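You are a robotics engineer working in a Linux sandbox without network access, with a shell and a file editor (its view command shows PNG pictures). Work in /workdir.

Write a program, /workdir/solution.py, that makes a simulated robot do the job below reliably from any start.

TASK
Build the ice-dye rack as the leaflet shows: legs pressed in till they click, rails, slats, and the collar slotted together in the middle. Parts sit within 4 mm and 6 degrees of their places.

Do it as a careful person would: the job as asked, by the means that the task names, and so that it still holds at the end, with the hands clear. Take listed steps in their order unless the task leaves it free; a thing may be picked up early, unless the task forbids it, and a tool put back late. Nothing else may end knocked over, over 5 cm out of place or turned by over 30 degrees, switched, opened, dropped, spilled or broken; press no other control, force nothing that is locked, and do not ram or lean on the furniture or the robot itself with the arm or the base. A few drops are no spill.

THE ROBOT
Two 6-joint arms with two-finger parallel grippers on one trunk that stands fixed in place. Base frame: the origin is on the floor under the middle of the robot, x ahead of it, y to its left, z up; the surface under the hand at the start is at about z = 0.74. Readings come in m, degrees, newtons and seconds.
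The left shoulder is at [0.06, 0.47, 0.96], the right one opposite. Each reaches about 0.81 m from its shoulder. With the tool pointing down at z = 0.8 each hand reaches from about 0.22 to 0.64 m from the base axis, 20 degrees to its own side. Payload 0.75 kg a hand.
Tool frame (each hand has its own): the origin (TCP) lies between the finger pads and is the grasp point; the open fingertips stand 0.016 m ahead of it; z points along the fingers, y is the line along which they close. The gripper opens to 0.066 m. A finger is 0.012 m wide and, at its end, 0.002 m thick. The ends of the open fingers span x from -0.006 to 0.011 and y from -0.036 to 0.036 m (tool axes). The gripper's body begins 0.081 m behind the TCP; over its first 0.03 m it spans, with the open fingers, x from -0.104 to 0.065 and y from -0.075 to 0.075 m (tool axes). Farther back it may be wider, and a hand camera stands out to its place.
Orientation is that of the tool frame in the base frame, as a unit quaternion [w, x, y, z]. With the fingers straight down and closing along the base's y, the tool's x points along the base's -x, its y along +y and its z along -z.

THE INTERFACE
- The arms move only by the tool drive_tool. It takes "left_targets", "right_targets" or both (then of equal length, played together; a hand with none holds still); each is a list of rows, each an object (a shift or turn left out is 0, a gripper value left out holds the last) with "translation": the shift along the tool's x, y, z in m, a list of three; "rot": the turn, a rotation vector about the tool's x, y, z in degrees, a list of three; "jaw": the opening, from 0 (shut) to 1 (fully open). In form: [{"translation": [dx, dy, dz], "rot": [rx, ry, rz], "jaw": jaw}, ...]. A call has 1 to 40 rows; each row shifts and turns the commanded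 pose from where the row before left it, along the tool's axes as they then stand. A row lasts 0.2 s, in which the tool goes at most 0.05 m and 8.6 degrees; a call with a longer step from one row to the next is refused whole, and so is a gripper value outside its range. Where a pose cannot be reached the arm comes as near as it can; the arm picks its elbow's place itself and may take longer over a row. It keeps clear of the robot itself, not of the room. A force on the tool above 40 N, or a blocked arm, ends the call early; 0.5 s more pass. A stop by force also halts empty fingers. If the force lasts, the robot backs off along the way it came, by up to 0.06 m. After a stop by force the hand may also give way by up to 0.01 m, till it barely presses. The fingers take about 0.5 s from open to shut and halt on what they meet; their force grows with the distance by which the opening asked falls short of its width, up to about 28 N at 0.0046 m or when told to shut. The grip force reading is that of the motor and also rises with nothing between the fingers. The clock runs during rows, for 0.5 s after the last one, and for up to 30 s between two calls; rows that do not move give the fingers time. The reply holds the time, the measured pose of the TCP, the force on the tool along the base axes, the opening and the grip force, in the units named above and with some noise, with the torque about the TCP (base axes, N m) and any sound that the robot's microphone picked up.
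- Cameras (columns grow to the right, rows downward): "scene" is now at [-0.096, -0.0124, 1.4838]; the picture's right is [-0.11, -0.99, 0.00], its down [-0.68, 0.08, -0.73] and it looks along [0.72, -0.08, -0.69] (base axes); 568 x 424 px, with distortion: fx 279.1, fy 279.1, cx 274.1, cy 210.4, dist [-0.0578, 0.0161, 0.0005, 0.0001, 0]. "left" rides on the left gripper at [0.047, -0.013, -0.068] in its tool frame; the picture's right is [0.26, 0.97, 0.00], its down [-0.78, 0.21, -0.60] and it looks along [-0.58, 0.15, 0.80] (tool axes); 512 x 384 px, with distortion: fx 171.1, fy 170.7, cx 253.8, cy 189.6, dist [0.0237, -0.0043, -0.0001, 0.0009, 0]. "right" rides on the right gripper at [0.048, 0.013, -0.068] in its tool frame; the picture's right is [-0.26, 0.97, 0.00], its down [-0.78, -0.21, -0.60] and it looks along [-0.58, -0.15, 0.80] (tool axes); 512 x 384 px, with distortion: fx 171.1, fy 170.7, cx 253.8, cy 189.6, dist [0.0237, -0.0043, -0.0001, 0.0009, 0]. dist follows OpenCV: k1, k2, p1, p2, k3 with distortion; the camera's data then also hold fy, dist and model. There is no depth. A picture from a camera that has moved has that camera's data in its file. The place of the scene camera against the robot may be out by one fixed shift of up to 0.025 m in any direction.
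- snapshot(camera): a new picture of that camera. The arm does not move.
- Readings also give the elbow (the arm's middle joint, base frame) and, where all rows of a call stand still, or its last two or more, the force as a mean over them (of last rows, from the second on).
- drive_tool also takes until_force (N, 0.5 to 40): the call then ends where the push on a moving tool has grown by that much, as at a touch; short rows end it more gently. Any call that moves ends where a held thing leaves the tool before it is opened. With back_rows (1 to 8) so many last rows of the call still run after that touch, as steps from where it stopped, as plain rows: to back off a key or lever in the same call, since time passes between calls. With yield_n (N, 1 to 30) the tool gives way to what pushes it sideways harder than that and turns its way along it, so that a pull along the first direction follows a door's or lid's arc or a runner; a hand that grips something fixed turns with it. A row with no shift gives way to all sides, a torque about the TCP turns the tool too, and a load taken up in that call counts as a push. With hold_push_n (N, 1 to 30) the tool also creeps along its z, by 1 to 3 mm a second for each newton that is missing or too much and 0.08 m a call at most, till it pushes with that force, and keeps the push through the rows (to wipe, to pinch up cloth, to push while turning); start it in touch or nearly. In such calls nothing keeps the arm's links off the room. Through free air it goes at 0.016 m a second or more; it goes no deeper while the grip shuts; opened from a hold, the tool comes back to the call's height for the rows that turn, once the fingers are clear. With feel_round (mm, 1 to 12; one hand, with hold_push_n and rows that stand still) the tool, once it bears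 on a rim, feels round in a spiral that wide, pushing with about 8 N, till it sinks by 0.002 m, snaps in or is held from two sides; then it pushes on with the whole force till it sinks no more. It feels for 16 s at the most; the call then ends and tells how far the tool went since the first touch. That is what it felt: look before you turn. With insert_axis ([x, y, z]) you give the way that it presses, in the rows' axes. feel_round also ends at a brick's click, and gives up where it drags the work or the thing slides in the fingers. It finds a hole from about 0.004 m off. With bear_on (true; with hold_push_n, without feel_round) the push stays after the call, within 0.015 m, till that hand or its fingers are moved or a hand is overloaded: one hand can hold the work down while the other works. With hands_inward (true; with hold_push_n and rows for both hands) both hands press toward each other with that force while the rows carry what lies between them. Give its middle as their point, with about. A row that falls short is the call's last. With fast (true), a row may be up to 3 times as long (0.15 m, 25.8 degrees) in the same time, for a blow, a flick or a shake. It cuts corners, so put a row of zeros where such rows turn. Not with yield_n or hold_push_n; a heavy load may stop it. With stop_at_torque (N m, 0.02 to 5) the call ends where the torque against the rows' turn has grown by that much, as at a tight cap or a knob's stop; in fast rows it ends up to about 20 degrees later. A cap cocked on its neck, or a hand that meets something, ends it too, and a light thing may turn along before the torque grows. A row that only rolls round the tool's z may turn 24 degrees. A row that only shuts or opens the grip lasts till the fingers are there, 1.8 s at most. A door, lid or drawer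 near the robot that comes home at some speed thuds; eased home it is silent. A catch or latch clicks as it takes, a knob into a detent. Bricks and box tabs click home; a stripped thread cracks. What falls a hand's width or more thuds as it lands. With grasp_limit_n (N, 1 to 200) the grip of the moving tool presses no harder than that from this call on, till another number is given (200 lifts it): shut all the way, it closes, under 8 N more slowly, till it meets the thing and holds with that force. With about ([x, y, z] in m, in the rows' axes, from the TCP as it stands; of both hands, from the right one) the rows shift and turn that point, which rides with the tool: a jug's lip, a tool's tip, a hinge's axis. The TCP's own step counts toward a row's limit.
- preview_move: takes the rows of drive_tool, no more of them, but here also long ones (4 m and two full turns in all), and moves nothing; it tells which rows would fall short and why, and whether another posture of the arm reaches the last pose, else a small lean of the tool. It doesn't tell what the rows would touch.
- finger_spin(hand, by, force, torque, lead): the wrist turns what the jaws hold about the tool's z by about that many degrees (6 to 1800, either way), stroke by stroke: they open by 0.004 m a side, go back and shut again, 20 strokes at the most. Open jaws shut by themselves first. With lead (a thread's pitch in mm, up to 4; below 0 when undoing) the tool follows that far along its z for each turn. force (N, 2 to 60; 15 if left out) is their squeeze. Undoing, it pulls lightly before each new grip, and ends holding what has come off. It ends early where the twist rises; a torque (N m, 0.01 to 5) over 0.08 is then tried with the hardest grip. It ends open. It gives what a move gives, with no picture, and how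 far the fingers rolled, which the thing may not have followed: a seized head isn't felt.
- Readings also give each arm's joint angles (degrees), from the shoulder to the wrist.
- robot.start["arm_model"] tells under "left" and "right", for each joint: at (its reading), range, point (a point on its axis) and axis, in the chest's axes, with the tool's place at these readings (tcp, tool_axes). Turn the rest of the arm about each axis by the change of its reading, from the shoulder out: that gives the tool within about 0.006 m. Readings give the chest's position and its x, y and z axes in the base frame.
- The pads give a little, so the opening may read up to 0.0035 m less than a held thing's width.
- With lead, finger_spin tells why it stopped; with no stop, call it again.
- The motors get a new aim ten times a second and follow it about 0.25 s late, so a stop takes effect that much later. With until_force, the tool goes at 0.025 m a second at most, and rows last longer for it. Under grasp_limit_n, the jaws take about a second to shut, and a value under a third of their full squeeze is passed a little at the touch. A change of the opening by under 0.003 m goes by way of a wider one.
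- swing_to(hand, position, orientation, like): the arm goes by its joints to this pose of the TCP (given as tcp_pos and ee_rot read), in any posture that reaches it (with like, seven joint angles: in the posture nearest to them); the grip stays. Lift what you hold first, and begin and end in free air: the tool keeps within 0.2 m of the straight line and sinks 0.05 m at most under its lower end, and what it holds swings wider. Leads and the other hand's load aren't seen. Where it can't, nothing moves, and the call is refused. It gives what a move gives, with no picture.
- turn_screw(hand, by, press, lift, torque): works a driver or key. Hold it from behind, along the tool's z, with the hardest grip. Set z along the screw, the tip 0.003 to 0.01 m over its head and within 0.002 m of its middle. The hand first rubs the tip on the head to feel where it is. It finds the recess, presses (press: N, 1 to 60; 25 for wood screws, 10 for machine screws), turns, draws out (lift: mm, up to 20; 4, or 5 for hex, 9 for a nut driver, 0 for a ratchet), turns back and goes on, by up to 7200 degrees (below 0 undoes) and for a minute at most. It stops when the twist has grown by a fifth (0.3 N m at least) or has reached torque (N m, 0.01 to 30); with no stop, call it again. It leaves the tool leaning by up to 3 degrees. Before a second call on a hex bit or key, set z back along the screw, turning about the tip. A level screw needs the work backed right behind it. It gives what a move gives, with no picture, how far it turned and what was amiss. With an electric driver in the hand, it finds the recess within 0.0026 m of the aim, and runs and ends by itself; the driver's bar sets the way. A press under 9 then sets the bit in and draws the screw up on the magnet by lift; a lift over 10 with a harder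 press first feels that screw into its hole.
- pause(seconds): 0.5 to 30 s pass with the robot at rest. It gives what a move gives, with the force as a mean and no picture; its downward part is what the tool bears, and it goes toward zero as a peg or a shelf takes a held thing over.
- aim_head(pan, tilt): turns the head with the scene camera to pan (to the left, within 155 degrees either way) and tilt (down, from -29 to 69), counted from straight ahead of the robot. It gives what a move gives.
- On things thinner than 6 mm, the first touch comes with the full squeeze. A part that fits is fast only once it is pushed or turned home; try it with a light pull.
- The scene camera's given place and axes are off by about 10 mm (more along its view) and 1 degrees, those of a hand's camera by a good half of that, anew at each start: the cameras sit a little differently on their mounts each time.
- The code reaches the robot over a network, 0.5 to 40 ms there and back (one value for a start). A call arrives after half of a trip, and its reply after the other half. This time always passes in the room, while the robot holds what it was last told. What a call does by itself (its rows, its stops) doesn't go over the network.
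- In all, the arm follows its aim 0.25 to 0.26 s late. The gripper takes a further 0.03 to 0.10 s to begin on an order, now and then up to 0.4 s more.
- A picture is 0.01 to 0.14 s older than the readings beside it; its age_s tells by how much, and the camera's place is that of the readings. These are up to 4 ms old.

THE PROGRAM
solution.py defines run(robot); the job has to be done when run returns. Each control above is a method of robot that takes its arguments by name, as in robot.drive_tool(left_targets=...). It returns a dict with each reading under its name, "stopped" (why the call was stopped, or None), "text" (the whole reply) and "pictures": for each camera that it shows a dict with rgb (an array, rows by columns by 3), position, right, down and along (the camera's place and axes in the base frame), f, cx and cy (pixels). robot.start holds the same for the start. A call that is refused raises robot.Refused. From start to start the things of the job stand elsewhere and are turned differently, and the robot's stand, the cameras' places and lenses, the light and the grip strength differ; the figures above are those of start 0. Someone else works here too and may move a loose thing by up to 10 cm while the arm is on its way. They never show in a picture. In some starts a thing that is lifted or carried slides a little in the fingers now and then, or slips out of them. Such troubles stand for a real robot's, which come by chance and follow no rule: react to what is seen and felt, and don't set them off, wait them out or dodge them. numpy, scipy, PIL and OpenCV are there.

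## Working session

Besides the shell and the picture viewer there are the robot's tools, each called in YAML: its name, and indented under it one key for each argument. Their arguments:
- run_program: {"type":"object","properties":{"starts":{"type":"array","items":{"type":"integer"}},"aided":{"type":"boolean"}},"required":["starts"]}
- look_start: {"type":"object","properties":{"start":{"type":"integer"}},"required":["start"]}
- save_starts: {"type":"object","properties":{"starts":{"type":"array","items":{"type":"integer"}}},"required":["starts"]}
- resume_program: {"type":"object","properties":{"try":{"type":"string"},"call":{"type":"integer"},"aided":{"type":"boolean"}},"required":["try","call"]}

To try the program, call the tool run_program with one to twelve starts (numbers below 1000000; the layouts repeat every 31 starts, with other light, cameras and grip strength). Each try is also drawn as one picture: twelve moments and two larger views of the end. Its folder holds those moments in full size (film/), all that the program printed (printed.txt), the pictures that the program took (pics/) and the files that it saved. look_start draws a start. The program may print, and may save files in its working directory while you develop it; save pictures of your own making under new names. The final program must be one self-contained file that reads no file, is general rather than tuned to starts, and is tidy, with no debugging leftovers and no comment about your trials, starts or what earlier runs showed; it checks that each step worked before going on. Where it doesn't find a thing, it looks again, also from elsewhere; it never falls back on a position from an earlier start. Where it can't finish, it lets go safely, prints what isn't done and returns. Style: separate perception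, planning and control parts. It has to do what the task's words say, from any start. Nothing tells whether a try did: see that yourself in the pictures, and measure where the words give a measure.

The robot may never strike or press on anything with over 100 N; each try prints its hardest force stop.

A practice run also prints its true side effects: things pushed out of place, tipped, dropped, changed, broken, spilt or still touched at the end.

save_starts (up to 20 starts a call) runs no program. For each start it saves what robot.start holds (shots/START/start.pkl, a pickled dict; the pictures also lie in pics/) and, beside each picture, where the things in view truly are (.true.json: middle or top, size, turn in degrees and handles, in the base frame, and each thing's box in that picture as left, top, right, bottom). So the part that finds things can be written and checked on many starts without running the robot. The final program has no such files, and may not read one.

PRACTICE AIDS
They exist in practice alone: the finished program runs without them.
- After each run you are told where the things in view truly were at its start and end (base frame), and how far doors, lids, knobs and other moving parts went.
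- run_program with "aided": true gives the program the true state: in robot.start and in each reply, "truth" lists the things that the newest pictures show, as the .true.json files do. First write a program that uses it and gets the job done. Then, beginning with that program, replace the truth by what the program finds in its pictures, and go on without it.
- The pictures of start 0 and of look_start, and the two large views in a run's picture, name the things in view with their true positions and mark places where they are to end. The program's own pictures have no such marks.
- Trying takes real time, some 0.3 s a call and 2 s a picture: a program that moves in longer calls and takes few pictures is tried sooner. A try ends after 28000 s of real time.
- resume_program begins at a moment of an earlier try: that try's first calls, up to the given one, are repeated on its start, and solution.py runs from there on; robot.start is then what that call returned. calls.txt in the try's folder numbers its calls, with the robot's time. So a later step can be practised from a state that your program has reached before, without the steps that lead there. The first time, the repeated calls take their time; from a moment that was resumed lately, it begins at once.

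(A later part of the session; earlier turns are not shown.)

run_program:
  starts: [801,804,806,808,811,814,817,819,825,826]
  aided: true

```text
start 801: the program ran to its end; ended at 750 s after 666 calls; force stops 0; side effects: none; picture: runs/038_start801/film.png
truly, at the start (base frame, m): drip pan middle [0.477, -0.035, 0.761], turned -90.0 degrees; notched rail middle [0.323, 0.213, 0.76], turned -98.0 degrees; notched rail middle [0.257, 0.132, 0.751], turned -91.0 degrees; rack slat middle [0.444, 0.393, 0.753], turned 147.0 degrees; rack slat middle [0.508, 0.29, 0.761], turned -90.0 degrees; rack slat middle [0.508, 0.245, 0.761], turned -90.0 degrees; rack slat middle [0.508, 0.2, 0.761], turned -90.0 degrees; rack slat middle [0.507, 0.155, 0.761], turned -90.0 degrees; long collar wall middle [0.325, -0.367, 0.769], turned -76.0 degrees; short collar wall middle [0.52, -0.266, 0.769], turned 85.0 degrees; long collar wall middle [0.287, -0.144, 0.769], turned 104.0 degrees; short collar wall middle [0.658, -0.369, 0.745], turned -91.0 degrees; rack leg middle [0.404, -0.373, 0.781], turned 12.0 degrees; rack leg middle [0.344, 0.008, 0.781], turned 13.0 degrees; rack leg middle [0.617, -0.234, 0.781], turned -67.0 degrees; rack leg middle [0.354, -0.098, 0.781], turned -23.0 degrees
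truly, at the end (base frame, m): drip pan middle [0.379, -0.022, 0.761], turned -90.0 degrees; notched rail middle [0.447, -0.023, 0.821], turned 90.0 degrees; notched rail middle [0.312, -0.023, 0.821], turned -90.0 degrees; rack slat middle [0.38, -0.095, 0.83], turned 90.0 degrees; rack slat middle [0.38, 0.013, 0.83], turned -90.0 degrees; rack slat middle [0.381, -0.023, 0.83], turned -90.0 degrees; rack slat middle [0.38, 0.049, 0.83], turned -90.0 degrees; rack slat middle [0.379, -0.058, 0.83], turned -90.0 degrees; long collar wall middle [0.332, -0.023, 0.856], turned 89.0 degrees; short collar wall middle [0.379, 0.043, 0.856], turned 0.0 degrees; long collar wall middle [0.424, -0.023, 0.856], turned 89.0 degrees; short collar wall middle [0.378, -0.089, 0.856], turned 0.0 degrees; rack leg middle [0.311, -0.127, 0.791], turned 41.0 degrees; rack leg middle [0.312, 0.083, 0.791], turned 25.0 degrees; rack leg middle [0.448, 0.082, 0.791], turned 7.0 degrees; rack leg middle [0.447, -0.128, 0.791], turned 52.0 degrees
The rack is built.

start 804: the program ran to its end; ended at 1078 s after 975 calls; force stops 0; side effects: none; picture: runs/038_start804/film.png
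truly, at the start (base frame, m): drip pan middle [0.527, 0.015, 0.761], turned -90.0 degrees; notched rail middle [0.339, 0.33, 0.76], turned 105.0 degrees; notched rail middle [0.422, 0.29, 0.76], turned -90.0 degrees; rack slat middle [0.599, 0.412, 0.755], turned -75.0 degrees; rack slat middle [0.557, 0.34, 0.761], turned -90.0 degrees; rack slat middle [0.557, 0.295, 0.761], turned -90.0 degrees; rack slat middle [0.557, 0.25, 0.761], turned -90.0 degrees; rack slat middle [0.557, 0.205, 0.761], turned -90.0 degrees; long collar wall middle [0.361, -0.201, 0.769], turned 67.0 degrees; short collar wall middle [0.55, -0.31, 0.769], turned -91.0 degrees; long collar wall middle [0.443, -0.26, 0.769], turned -90.0 degrees; short collar wall middle [0.397, -0.383, 0.769], turned -94.0 degrees; rack leg middle [0.405, -0.018, 0.781], turned 100.0 degrees; rack leg middle [0.353, -0.056, 0.781], turned -69.0 degrees; rack leg middle [0.694, -0.283, 0.772], turned -125.0 degrees; rack leg middle [0.662, -0.175, 0.781], turned -162.0 degrees
truly, at the end (base frame, m): drip pan middle [0.433, 0.024, 0.761], turned -91.0 degrees; notched rail middle [0.501, 0.024, 0.821], turned -91.0 degrees; notched rail middle [0.365, 0.025, 0.821], turned -91.0 degrees; rack slat middle [0.433, 0.06, 0.83], turned -90.0 degrees; rack slat middle [0.432, -0.012, 0.83], turned -91.0 degrees; rack slat middle [0.433, 0.024, 0.83], turned -91.0 degrees; rack slat middle [0.434, 0.096, 0.83], turned -91.0 degrees; rack slat middle [0.432, -0.048, 0.83], turned -91.0 degrees; long collar wall middle [0.387, 0.025, 0.856], turned -90.0 degrees; short collar wall middle [0.433, -0.042, 0.856], turned 179.0 degrees; long collar wall middle [0.479, 0.024, 0.856], turned -90.0 degrees; short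 collar wall middle [0.433, 0.09, 0.856], turned 180.0 degrees; rack leg middle [0.363, -0.08, 0.791], turned 40.0 degrees; rack leg middle [0.499, -0.082, 0.791], turned -39.0 degrees; rack leg middle [0.366, 0.13, 0.791], turned -96.0 degrees; rack leg middle [0.502, 0.128, 0.791], turned -149.0 degrees
The rack is built.

start 806: the program ran to its end; ended at 853 s after 722 calls; force stops 0; side effects: none; picture: runs/038_start806/film.png
truly, at the start (base frame, m): drip pan middle [0.485, -0.026, 0.761], turned 173.0 degrees; notched rail middle [0.367, 0.29, 0.76], turned -90.0 degrees; notched rail middle [0.422, 0.29, 0.76], turned -90.0 degrees; rack slat middle [0.569, 0.39, 0.761], turned -89.0 degrees; rack slat middle [0.306, 0.323, 0.746], turned 0.0 degrees; rack slat middle [0.607, 0.301, 0.761], turned -98.0 degrees; rack slat middle [0.557, 0.25, 0.761], turned -90.0 degrees; rack slat middle [0.557, 0.205, 0.761], turned -90.0 degrees; long collar wall middle [0.349, -0.276, 0.769], turned -110.0 degrees; short collar wall middle [0.569, -0.274, 0.769], turned 177.0 degrees; long collar wall middle [0.54, -0.422, 0.767], turned 99.0 degrees; short collar wall middle [0.708, -0.292, 0.749], turned -76.0 degrees; rack leg middle [0.619, 0.166, 0.781], turned 78.0 degrees; rack leg middle [0.412, -0.318, 0.781], turned 144.0 degrees; rack leg middle [0.561, 0.151, 0.781], turned -79.0 degrees; rack leg middle [0.309, -0.143, 0.772], turned 95.0 degrees
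truly, at the end (base frame, m): drip pan middle [0.485, -0.026, 0.761], turned 173.0 degrees; notched rail middle [0.477, -0.094, 0.821], turned 173.0 degrees; notched rail middle [0.495, 0.041, 0.821], turned -7.0 degrees; rack slat middle [0.451, -0.021, 0.83], turned 173.0 degrees; rack slat middle [0.522, -0.03, 0.83], turned 173.0 degrees; rack slat middle [0.415, -0.016, 0.83], turned 173.0 degrees; rack slat middle [0.558, -0.035, 0.83], turned 173.0 degrees; rack slat middle [0.486, -0.028, 0.83], turned -7.0 degrees; long collar wall middle [0.479, -0.071, 0.856], turned -8.0 degrees; short collar wall middle [0.42, -0.016, 0.856], turned -97.0 degrees; long collar wall middle [0.492, 0.02, 0.856], turned -8.0 degrees; short collar wall middle [0.551, -0.034, 0.856], turned -98.0 degrees; rack leg middle [0.39, 0.055, 0.791], turned 108.0 degrees; rack leg middle [0.373, -0.08, 0.791], turned -119.0 degrees; rack leg middle [0.581, -0.107, 0.791], turned 31.0 degrees; bandana middle [0.686, -0.46, 0.765], its own corners [[0.665, -0.48, 0.741], [0.592, -0.407, 0.747], [0.672, -0.509, 0.765], [0.808, -0.466, 0.741]], 17% lying open
The rack is built.

start 808: the program ran to its end; ended at 795 s after 689 calls; force stops 0; side effects: none; picture: runs/038_start808/film.png
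truly, at the start (base frame, m): drip pan middle [0.469, 0.048, 0.761], turned 179.0 degrees; notched rail middle [0.36, 0.32, 0.76], turned -85.0 degrees; notched rail middle [0.422, 0.34, 0.76], turned -90.0 degrees; rack slat middle [0.439, 0.49, 0.746], turned -86.0 degrees; rack slat middle [0.585, 0.413, 0.759], turned 120.0 degrees; rack slat middle [0.319, 0.303, 0.746], turned -179.0 degrees; rack slat middle [0.571, 0.321, 0.761], turned -81.0 degrees; rack slat middle [0.557, 0.255, 0.761], turned -90.0 degrees; long collar wall middle [0.357, -0.296, 0.769], turned 109.0 degrees; short collar wall middle [0.533, -0.392, 0.765], turned 77.0 degrees; long collar wall middle [0.387, -0.164, 0.769], turned 15.0 degrees; short collar wall middle [0.567, -0.3, 0.769], turned -180.0 degrees; rack leg middle [0.409, -0.102, 0.781], turned 159.0 degrees; rack leg middle [0.664, -0.068, 0.781], turned 9.0 degrees; rack leg middle [0.709, -0.245, 0.749], turned 87.0 degrees; rack leg middle [0.567, -0.198, 0.781], turned 167.0 degrees
truly, at the end (base frame, m): drip pan middle [0.47, 0.047, 0.761], turned 179.0 degrees; notched rail middle [0.468, -0.021, 0.821], turned 179.0 degrees; notched rail middle [0.472, 0.115, 0.821], turned -1.0 degrees; rack slat middle [0.434, 0.046, 0.83], turned -1.0 degrees; rack slat middle [0.542, 0.045, 0.83], turned -1.0 degrees; rack slat middle [0.47, 0.046, 0.83], turned -1.0 degrees; rack slat middle [0.398, 0.048, 0.83], turned 179.0 degrees; rack slat middle [0.506, 0.047, 0.83], turned 179.0 degrees; long collar wall middle [0.471, 0.092, 0.856], turned -2.0 degrees; short collar wall middle [0.405, 0.049, 0.856], turned 89.0 degrees; long collar wall middle [0.47, 0.001, 0.856], turned 178.0 degrees; short collar wall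 middle [0.537, 0.044, 0.856], turned -91.0 degrees; rack leg middle [0.364, -0.018, 0.791], turned 172.0 degrees; rack leg middle [0.577, 0.113, 0.791], turned 37.0 degrees; rack leg middle [0.573, -0.023, 0.791], turned 54.0 degrees; rack leg middle [0.367, 0.118, 0.791], turned -120.0 degrees
The rack is built.

start 811: the program ran to its end; ended at 730 s after 617 calls; force stops 0; side effects: none; picture: runs/038_start811/film.png
truly, at the start (base frame, m): drip pan middle [0.464, -0.046, 0.761], turned -101.0 degrees; notched rail middle [0.302, 0.307, 0.76], turned -76.0 degrees; notched rail middle [0.372, 0.24, 0.76], turned -90.0 degrees; rack slat middle [0.44, 0.416, 0.752], turned 158.0 degrees; rack slat middle [0.507, 0.29, 0.761], turned -90.0 degrees; rack slat middle [0.507, 0.245, 0.761], turned -90.0 degrees; rack slat middle [0.507, 0.2, 0.761], turned -90.0 degrees; rack slat middle [0.507, 0.155, 0.761], turned -90.0 degrees; long collar wall middle [0.317, -0.092, 0.769], turned 93.0 degrees; short collar wall middle [0.312, -0.323, 0.769], turned 68.0 degrees; long collar wall middle [0.388, -0.361, 0.769], turned 79.0 degrees; short collar wall middle [0.498, -0.39, 0.769], turned -117.0 degrees; rack leg middle [0.616, -0.137, 0.781], turned -48.0 degrees; rack leg middle [0.281, -0.055, 0.781], turned -91.0 degrees; rack leg middle [0.658, -0.344, 0.749], turned 91.0 degrees; rack leg middle [0.454, -0.262, 0.781], turned 19.0 degrees
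truly, at the end (base frame, m): drip pan middle [0.462, -0.049, 0.761], turned -101.0 degrees; notched rail middle [0.53, -0.061, 0.821], turned 79.0 degrees; notched rail middle [0.396, -0.036, 0.821], turned 79.0 degrees; rack slat middle [0.45, -0.119, 0.83], turned -100.0 degrees; rack slat middle [0.476, 0.023, 0.83], turned 79.0 degrees; rack slat middle [0.47, -0.014, 0.83], turned -100.0 degrees; rack slat middle [0.456, -0.084, 0.83], turned -100.0 degrees; rack slat middle [0.463, -0.048, 0.83], turned -100.0 degrees; long collar wall middle [0.417, -0.04, 0.856], turned -102.0 degrees; short collar wall middle [0.448, -0.113, 0.856], turned 169.0 degrees; long collar wall middle [0.507, -0.057, 0.856], turned -102.0 degrees; short collar wall middle [0.476, 0.016, 0.856], turned 169.0 degrees; rack leg middle [0.415, 0.067, 0.791], turned -39.0 degrees; rack leg middle [0.509, -0.165, 0.791], turned -57.0 degrees; rack leg middle [0.376, -0.139, 0.791], turned 44.0 degrees; rack leg middle [0.549, 0.041, 0.791], turned 143.0 degrees
The rack is built.

start 814: the program ran to its end; ended at 739 s after 638 calls; force stops 0; side effects: none; picture: runs/038_start814/film.png
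truly, at the start (base frame, m): drip pan middle [0.477, -0.035, 0.761], turned -90.0 degrees; notched rail middle [0.341, 0.303, 0.76], turned -95.0 degrees; notched rail middle [0.303, -0.029, 0.76], turned 76.0 degrees; rack slat middle [0.573, 0.345, 0.761], turned 91.0 degrees; rack slat middle [0.507, 0.29, 0.761], turned -90.0 degrees; rack slat middle [0.507, 0.245, 0.761], turned -90.0 degrees; rack slat middle [0.507, 0.2, 0.761], turned -90.0 degrees; rack slat middle [0.361, 0.151, 0.758], turned 83.0 degrees; long collar wall middle [0.265, -0.292, 0.76], turned -88.0 degrees; short collar wall middle [0.652, -0.278, 0.766], turned -167.0 degrees; long collar wall middle [0.379, -0.295, 0.769], turned -67.0 degrees; short collar wall middle [0.45, -0.462, 0.767], turned 69.0 degrees; rack leg middle [0.299, -0.398, 0.781], turned 160.0 degrees; rack leg middle [0.61, -0.215, 0.781], turned -160.0 degrees; rack leg middle [0.611, -0.391, 0.781], turned -116.0 degrees; rack leg middle [0.5, -0.481, 0.749], turned -1.0 degrees
truly, at the end (base frame, m): drip pan middle [0.384, -0.023, 0.761], turned -92.0 degrees; notched rail middle [0.317, -0.021, 0.821], turned 89.0 degrees; notched rail middle [0.451, -0.024, 0.821], turned -92.0 degrees; rack slat middle [0.386, 0.049, 0.83], turned 89.0 degrees; rack slat middle [0.383, -0.059, 0.83], turned 89.0 degrees; rack slat middle [0.385, -0.022, 0.83], turned -91.0 degrees; rack slat middle [0.384, -0.095, 0.83], turned -91.0 degrees; rack slat middle [0.386, 0.014, 0.83], turned 88.0 degrees; long collar wall middle [0.337, -0.022, 0.856], turned 88.0 degrees; short collar wall middle [0.382, -0.088, 0.856], turned 179.0 degrees; long collar wall middle [0.43, -0.024, 0.856], turned -92.0 degrees; short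 collar wall middle [0.386, 0.044, 0.856], turned 179.0 degrees; rack leg middle [0.313, -0.126, 0.791], turned -171.0 degrees; rack leg middle [0.454, 0.08, 0.791], turned -102.0 degrees; rack leg middle [0.318, 0.084, 0.791], turned -73.0 degrees; rack leg middle [0.449, -0.13, 0.791], turned -115.0 degrees
The rack is built.

start 817: the program ran to its end; ended at 789 s after 731 calls; force stops 0; side effects: none; picture: runs/038_start817/film.png
truly, at the start (base frame, m): drip pan middle [0.477, -0.035, 0.761], turned -90.0 degrees; notched rail middle [0.317, 0.24, 0.76], turned -90.0 degrees; notched rail middle [0.372, 0.24, 0.76], turned -90.0 degrees; rack slat middle [0.507, 0.335, 0.761], turned -90.0 degrees; rack slat middle [0.507, 0.29, 0.761], turned -90.0 degrees; rack slat middle [0.609, 0.26, 0.757], turned 91.0 degrees; rack slat middle [0.507, 0.2, 0.761], turned -90.0 degrees; rack slat middle [0.285, 0.217, 0.755], turned 179.0 degrees; long collar wall middle [0.288, -0.299, 0.769], turned -99.0 degrees; short collar wall middle [0.657, -0.34, 0.745], turned -97.0 degrees; long collar wall middle [0.392, -0.31, 0.769], turned -90.0 degrees; short collar wall middle [0.517, -0.4, 0.769], turned 180.0 degrees; rack leg middle [0.618, -0.13, 0.781], turned -104.0 degrees; rack leg middle [0.544, -0.369, 0.781], turned -88.0 degrees; rack leg middle [0.326, -0.067, 0.781], turned 68.0 degrees; rack leg middle [0.514, -0.311, 0.781], turned 1.0 degrees
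truly, at the end (base frame, m): drip pan middle [0.382, -0.042, 0.761], turned -92.0 degrees; notched rail middle [0.315, -0.039, 0.821], turned 88.0 degrees; notched rail middle [0.451, -0.043, 0.821], turned -92.0 degrees; rack slat middle [0.384, -0.042, 0.83], turned 88.0 degrees; rack slat middle [0.383, -0.006, 0.83], turned -92.0 degrees; rack slat middle [0.384, 0.031, 0.83], turned 88.0 degrees; rack slat middle [0.38, -0.113, 0.83], turned 88.0 degrees; rack slat middle [0.382, -0.078, 0.83], turned 88.0 degrees; long collar wall middle [0.336, -0.04, 0.856], turned -92.0 degrees; short collar wall middle [0.38, -0.107, 0.856], turned 178.0 degrees; long collar wall middle [0.428, -0.043, 0.856], turned -92.0 degrees; short collar wall middle [0.385, 0.024, 0.856], turned -2.0 degrees; rack leg middle [0.454, 0.061, 0.791], turned -76.0 degrees; rack leg middle [0.31, -0.144, 0.791], turned -121.0 degrees; rack leg middle [0.446, -0.149, 0.791], turned 6.0 degrees; rack leg middle [0.318, 0.066, 0.791], turned 43.0 degrees
The rack is built.

start 819: the program ran to its end; ended at 799 s after 720 calls; force stops 0; side effects: none; picture: runs/038_start819/film.png
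truly, at the start (base frame, m): drip pan middle [0.464, -0.116, 0.761], turned 173.0 degrees; notched rail middle [0.317, 0.19, 0.76], turned -90.0 degrees; notched rail middle [0.372, 0.19, 0.76], turned -90.0 degrees; rack slat middle [0.508, 0.285, 0.761], turned -90.0 degrees; rack slat middle [0.508, 0.24, 0.761], turned -90.0 degrees; rack slat middle [0.508, 0.195, 0.761], turned -90.0 degrees; rack slat middle [0.508, 0.15, 0.761], turned -90.0 degrees; rack slat middle [0.508, 0.105, 0.761], turned -90.0 degrees; long collar wall middle [0.324, -0.456, 0.769], turned 83.0 degrees; short collar wall middle [0.617, -0.383, 0.769], turned -175.0 degrees; long collar wall middle [0.393, -0.36, 0.769], turned -90.0 degrees; short collar wall middle [0.436, -0.53, 0.745], turned 169.0 degrees; rack leg middle [0.29, -0.026, 0.781], turned -133.0 degrees; rack leg middle [0.538, -0.26, 0.781], turned -88.0 degrees; rack leg middle [0.265, -0.196, 0.772], turned -13.0 degrees; rack leg middle [0.429, -0.418, 0.781], turned -106.0 degrees
truly, at the end (base frame, m): drip pan middle [0.429, -0.063, 0.761], turned 172.0 degrees; notched rail middle [0.421, -0.131, 0.821], turned 173.0 degrees; notched rail middle [0.438, 0.005, 0.821], turned 173.0 degrees; rack slat middle [0.465, -0.069, 0.83], turned 173.0 degrees; rack slat middle [0.358, -0.054, 0.83], turned 173.0 degrees; rack slat middle [0.501, -0.072, 0.83], turned 173.0 degrees; rack slat middle [0.429, -0.062, 0.83], turned 173.0 degrees; rack slat middle [0.394, -0.058, 0.83], turned 173.0 degrees; long collar wall middle [0.423, -0.109, 0.856], turned -8.0 degrees; short collar wall middle [0.364, -0.054, 0.856], turned -97.0 degrees; long collar wall middle [0.435, -0.018, 0.856], turned -8.0 degrees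; short collar wall middle [0.494, -0.072, 0.856], turned 82.0 degrees; rack leg middle [0.316, -0.116, 0.791], turned -152.0 degrees; rack leg middle [0.334, 0.019, 0.791], turned 38.0 degrees; rack leg middle [0.524, -0.144, 0.791], turned 171.0 degrees; tie-dyed t-shirt middle [0.627, 0.447, 0.772], its own corners (two of the hem, then the upper outer ends) [[0.623, 0.526, 0.741], [0.631, 0.454, 0.741], [0.529, 0.398, 0.741], [0.704, 0.502, 0.741]], the middle of its top edge [0.604, 0.363, 0.745], 21% lying open
The rack is built.

start 825: the program ran to its end; ended at 726 s after 641 calls; force stops 0; side effects: none; picture: runs/038_start825/film.png
truly, at the start (base frame, m): drip pan middle [0.527, -0.035, 0.761], turned -90.0 degrees; notched rail middle [0.367, 0.24, 0.76], turned -90.0 degrees; notched rail middle [0.422, 0.24, 0.76], turned -90.0 degrees; rack slat middle [0.574, 0.363, 0.755], turned 5.0 degrees; rack slat middle [0.557, 0.29, 0.761], turned -90.0 degrees; rack slat middle [0.557, 0.245, 0.761], turned -90.0 degrees; rack slat middle [0.557, 0.2, 0.761], turned -90.0 degrees; rack slat middle [0.557, 0.155, 0.761], turned -90.0 degrees; long collar wall middle [0.343, -0.324, 0.769], turned 86.0 degrees; short collar wall middle [0.505, -0.503, 0.76], turned -18.0 degrees; long collar wall middle [0.419, -0.197, 0.769], turned 6.0 degrees; short collar wall middle [0.567, -0.4, 0.769], turned -180.0 degrees; rack leg middle [0.472, -0.312, 0.781], turned 70.0 degrees; rack leg middle [0.707, -0.302, 0.749], turned -90.0 degrees; rack leg middle [0.655, -0.136, 0.781], turned -149.0 degrees; rack leg middle [0.391, -0.278, 0.781], turned -168.0 degrees
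truly, at the end (base frame, m): drip pan middle [0.423, -0.036, 0.761], turned -91.0 degrees; notched rail middle [0.355, -0.036, 0.821], turned 89.0 degrees; notched rail middle [0.491, -0.036, 0.821], turned 90.0 degrees; rack slat middle [0.425, 0.036, 0.83], turned 80.0 degrees; rack slat middle [0.425, 0.0, 0.83], turned -90.0 degrees; rack slat middle [0.424, -0.036, 0.83], turned -90.0 degrees; rack slat middle [0.423, -0.072, 0.83], turned -90.0 degrees; rack slat middle [0.424, -0.108, 0.83], turned 90.0 degrees; long collar wall middle [0.469, -0.035, 0.856], turned -90.0 degrees; short collar wall middle [0.424, 0.031, 0.856], turned 179.0 degrees; long collar wall middle [0.377, -0.033, 0.856], turned 90.0 degrees; short collar wall middle [0.423, -0.1, 0.856], turned 179.0 degrees; rack leg middle [0.356, 0.07, 0.791], turned 144.0 degrees; rack leg middle [0.49, -0.142, 0.791], turned 27.0 degrees; rack leg middle [0.354, -0.14, 0.791], turned 73.0 degrees; rack leg middle [0.492, 0.068, 0.791], turned 72.0 degrees
The rack is built.

start 826: the program ran to its end; ended at 707 s after 619 calls; force stops 0; side effects: none; picture: runs/038_start826/film.png
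truly, at the start (base frame, m): drip pan middle [0.436, -0.068, 0.761], turned -2.0 degrees; notched rail middle [0.317, 0.24, 0.76], turned -90.0 degrees; notched rail middle [0.372, 0.24, 0.76], turned -90.0 degrees; rack slat middle [0.507, 0.335, 0.761], turned -90.0 degrees; rack slat middle [0.507, 0.29, 0.761], turned -90.0 degrees; rack slat middle [0.579, 0.239, 0.76], turned -98.0 degrees; rack slat middle [0.507, 0.2, 0.761], turned -90.0 degrees; rack slat middle [0.507, 0.155, 0.761], turned -90.0 degrees; long collar wall middle [0.422, -0.378, 0.769], turned -178.0 degrees; short collar wall middle [0.441, -0.193, 0.769], turned 3.0 degrees; long collar wall middle [0.444, -0.341, 0.769], turned -179.0 degrees; short collar wall middle [0.424, -0.469, 0.765], turned 153.0 degrees; rack leg middle [0.297, -0.287, 0.781], turned -98.0 degrees; rack leg middle [0.431, -0.244, 0.781], turned -179.0 degrees; rack leg middle [0.534, -0.4, 0.781], turned -90.0 degrees; rack leg middle [0.663, -0.36, 0.749], turned -92.0 degrees
truly, at the end (base frame, m): drip pan middle [0.437, -0.067, 0.761], turned -1.0 degrees; notched rail middle [0.436, -0.135, 0.821], turned 179.0 degrees; notched rail middle [0.439, 0.001, 0.821], turned 179.0 degrees; rack slat middle [0.51, -0.07, 0.83], turned 179.0 degrees; rack slat middle [0.474, -0.071, 0.83], turned 179.0 degrees; rack slat middle [0.438, -0.069, 0.83], turned 179.0 degrees; rack slat middle [0.366, -0.066, 0.83], turned 179.0 degrees; rack slat middle [0.402, -0.065, 0.83], turned 178.0 degrees; long collar wall middle [0.436, -0.113, 0.856], turned 178.0 degrees; short collar wall middle [0.504, -0.069, 0.856], turned -92.0 degrees; long collar wall middle [0.439, -0.021, 0.856], turned -2.0 degrees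; short collar wall middle [0.371, -0.064, 0.856], turned -92.0 degrees; rack leg middle [0.33, -0.133, 0.791], turned -80.0 degrees; rack leg middle [0.544, -0.002, 0.791], turned -14.0 degrees; rack leg middle [0.334, 0.003, 0.791], turned 0.0 degrees; rack leg middle [0.54, -0.138, 0.791], turned -57.0 degrees
The rack is built.
```

```bash
cd /workdir; ls; cat mk.sh; ls runs | tail -15; wc -l src/*
```

```text
mk.sh
pics
runs
shots
solution.py
src
start0
tmp
#!/bin/bash
# usage: mk.sh [extra files...]  -> solution.py
cat src/[a-w]_*.py "$@" > solution.py && python3 -c "import ast;ast.parse(open('solution.py').read())"
037_start771
037_start775
037_start779
037_start783
037_start790
038_start801
038_start804
038_start806
038_start808
038_start811
038_start814
038_start817
038_start819
038_start825
038_start826
   129 src/a_geom.py
   299 src/b_shapes.py
   127 src/c_kin.py
   231 src/d_view.py
   220 src/e_belief.py
   545 src/f_sight.py
   543 src/g_plan.py
   137 src/h_control.py
   323 src/i_skills.py
   317 src/j_job.py
    50 src/xlib.py
    31 src/xlib2.py
    17 src/y_faults.py
   120 src/z_debug.py
  3089 total
```

```bash
cd /workdir; timeout 200 python3 tmp/fe.py $(ls runs | grep '^038') 2>&1 | tail -60; cat tmp/fe.py
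```

```text
038_start801 ra2 1.8(1.0) ra3 0.9(0.4) lo4 1.4(1.0) lo5 1.8(1.0) sh7 1.4(0.7) sh8 1.3(2.2) sl10 0.7(1.0) sl11 1.4(0.5) sl12 2.3(1.4) sl13 1.5(1.1) sl14 1.9(1.6)
038_start804 ra2 1.2(0.8) ra3 0.7(0.8) lo4 0.8(0.7) lo5 1.0(0.9) sh7 1.2(1.5) sh8 1.2(0.4) sl10 0.7(0.7) sl11 0.7(0.5) sl12 0.7(0.7) sl13 0.8(0.7) sl14 0.9(0.5)
038_start806 ra2 1.1(1.0) ra3 1.6(0.7) lo4 0.9(0.7) lo5 1.4(0.4) sh7 1.0(0.8) sh8 1.8(0.8) sl10 1.6(1.0) sl12 1.9(1.3) sl13 1.8(1.5) sl14 1.7(0.9) sl15 2.3(2.7)
038_start808 ra2 0.8(0.3) ra3 0.8(0.2) lo4 1.2(0.7) lo5 1.3(1.1) sh7 1.3(0.5) sh8 1.9(2.7) sl10 0.7(0.6) sl11 1.0(1.4) sl12 1.1(0.5) sl13 2.0(2.4) sl14 1.2(1.5)
038_start811 ra2 1.1(0.7) ra3 1.7(0.6) lo4 1.0(0.2) lo5 0.8(0.3) sh7 1.7(1.3) sh8 1.9(1.7) sl10 1.5(1.2) sl11 1.6(0.6) sl12 1.1(1.0) sl13 1.4(0.7) sl14 1.9(1.4)
038_start814 ra2 1.2(0.8) ra3 1.4(0.6) lo4 1.2(0.4) lo5 0.7(0.5) sh7 1.3(1.0) sh8 1.2(1.2) sl10 0.7(0.2) sl11 1.6(1.1) sl12 2.0(2.2) sl13 1.6(1.0) sl14 0.7(0.7)
038_start817 ra2 1.3(0.7) ra3 2.0(0.8) lo4 1.0(0.6) lo5 0.7(0.4) sh7 1.3(0.3) sh8 0.9(0.8) sl10 2.1(1.8) sl11 0.8(1.0) sl12 1.4(0.9) sl13 1.5(1.2) sl14 1.5(1.1)
038_start819 ra2 1.4(0.7) ra3 0.9(0.2) lo4 0.9(0.9) lo5 0.8(1.1) sh7 0.8(1.7) sh8 0.8(0.7) sl10 1.2(0.7) sl11 1.0(0.9) sl12 1.0(0.8) sl13 1.1(0.4) sl14 1.4(1.0)
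038_start825 ra2 1.0(0.6) ra3 1.0(0.6) lo4 1.7(2.0) lo5 2.6(2.3) sh7 2.2(2.2) sh8 1.3(1.5) sl10 1.9(0.8) sl11 0.8(0.7) sl12 1.2(0.8) sl13 1.4(0.9) sl14 1.7(1.3)
038_start826 ra2 0.8(0.5) ra3 1.0(0.8) lo4 0.7(0.5) lo5 1.1(0.9) sh7 1.5(1.8) sh8 1.3(1.1) sl10 1.7(1.3) sl11 3.3(2.5) sl12 1.6(1.3) sl13 1.5(1.0) sl14 2.3(1.9)
rail 20 true mean [ 0.1 -0.2 -0.7] sd [0.8 0.6 0. ] belief-true mean [-0.   0.1  0.6] sd [0.7 0.4 0.1] max [1.5 0.8 0.7]
long wall 20 true mean [ 0.3  0.1 -0.7] sd [0.8 0.5 0. ] belief-true mean [ 0.  -0.   0.6] sd [0.4 0.4 0.2] max [0.8 0.7 0.8]
short wall 20 true mean [ 0.4 -0.1 -0.7] sd [0.8 0.9 0. ] belief-true mean [-0.1  0.2  0.5] sd [0.5 0.5 0.2] max [0.8 1.1 0.9]
slat 50 true mean [ 0.  -0.6 -0.7] sd [0.8 0.9 0. ] belief-true mean [-0.1  0.2  0.4] sd [0.4 0.4 0.2] max [0.7 1.1 0.8]
# final errors: truth vs seat, belief vs truth (pan frame). usage: fe.py RUN...
import sys
exec(open('/workdir/tmp/lk.py').read().split("if __name__")[0])
np.set_printoptions(precision=1,suppress=True,linewidth=200)
allrows=[]
for run in sys.argv[1:]:
    N=len(glob.glob(f'/workdir/runs/{run}/looks/[0-9]*.pkl')); tr=[]
    for n in (N,N-1,N-2):
        t=pickle.load(open(f'/workdir/runs/{run}/looks/{n:03d}.pkl','rb'))[5]
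        if t is None: break
        t=t['things'] if isinstance(t,dict) else t
        tr+=[x for x in t if x['name'] in KIND and not any(y['name']==x['name'] and norm(np.array(y['centre'])-x['centre'])<0.006 for y in tr)] if n>N-2 else []
    if not tr: continue
    b,v,_=replay(run,N); pan=[t for t in tr if t['name']=='drip pan'][0]
    legs=np.array([t['centre'] for t in tr if t['name']=='rack leg']); th=math.radians(pan['yaw'])
    if (b.pose(b.pan)[:2,0]@[math.cos(th),math.sin(th)])<0: th+=math.pi
    P=flat_pose(*pan['centre'],th)
    # refine the pan's yaw and centre by the legs and rails
    pts=[(apply(inv(P),np.array(t['centre'])),KIND[t['name']]) for t in tr]
    L=np.array([p for p,k in pts if k=='leg' and abs(abs(p[0])-.105)<.005 and abs(abs(p[1])-.068)<.005])
    if len(L)>=2:
        Nn=np.sign(L[:,:2])*(0.105,0.068); d=L[:,:2]-Nn; dth=np.sum(Nn[:,0]*d[:,1]-Nn[:,1]*d[:,0])/np.sum(Nn**2); P=P@flat_pose(0,0,0,dth)
    out=[]
    for p in b.parts:
        if p.seat and p.kind!='leg':
            c=[apply(inv(P),np.array(t['centre'])) for t in tr if KIND[t['name']]==p.kind]
            if not c: continue
            c=min(c,key=lambda c:norm(c-p.seat.T[:3,3])); e=(c-p.seat.T[:3,3])*1000; bel=(p.local[:3,3]-p.seat.T[:3,3])*1000
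            allrows.append((p.kind,e,bel)); out.append('%s %.1f(%.1f)'%(nm(p),norm(e),norm(bel)))
    print(run,' '.join(out))
for k in COUNTS:
    E=np.array([r[1] for r in allrows if r[0]==k]); B=np.array([r[2] for r in allrows if r[0]==k])
    if len(E): 
        ok=np.linalg.norm(E,axis=1)<10; E,B=E[ok],B[ok]
        print(k,len(E),'true mean',E.mean(0),'sd',E.std(0),'belief-true mean',(B-E).mean(0),'sd',(B-E).std(0),'max',np.abs(B-E).max(0))
```

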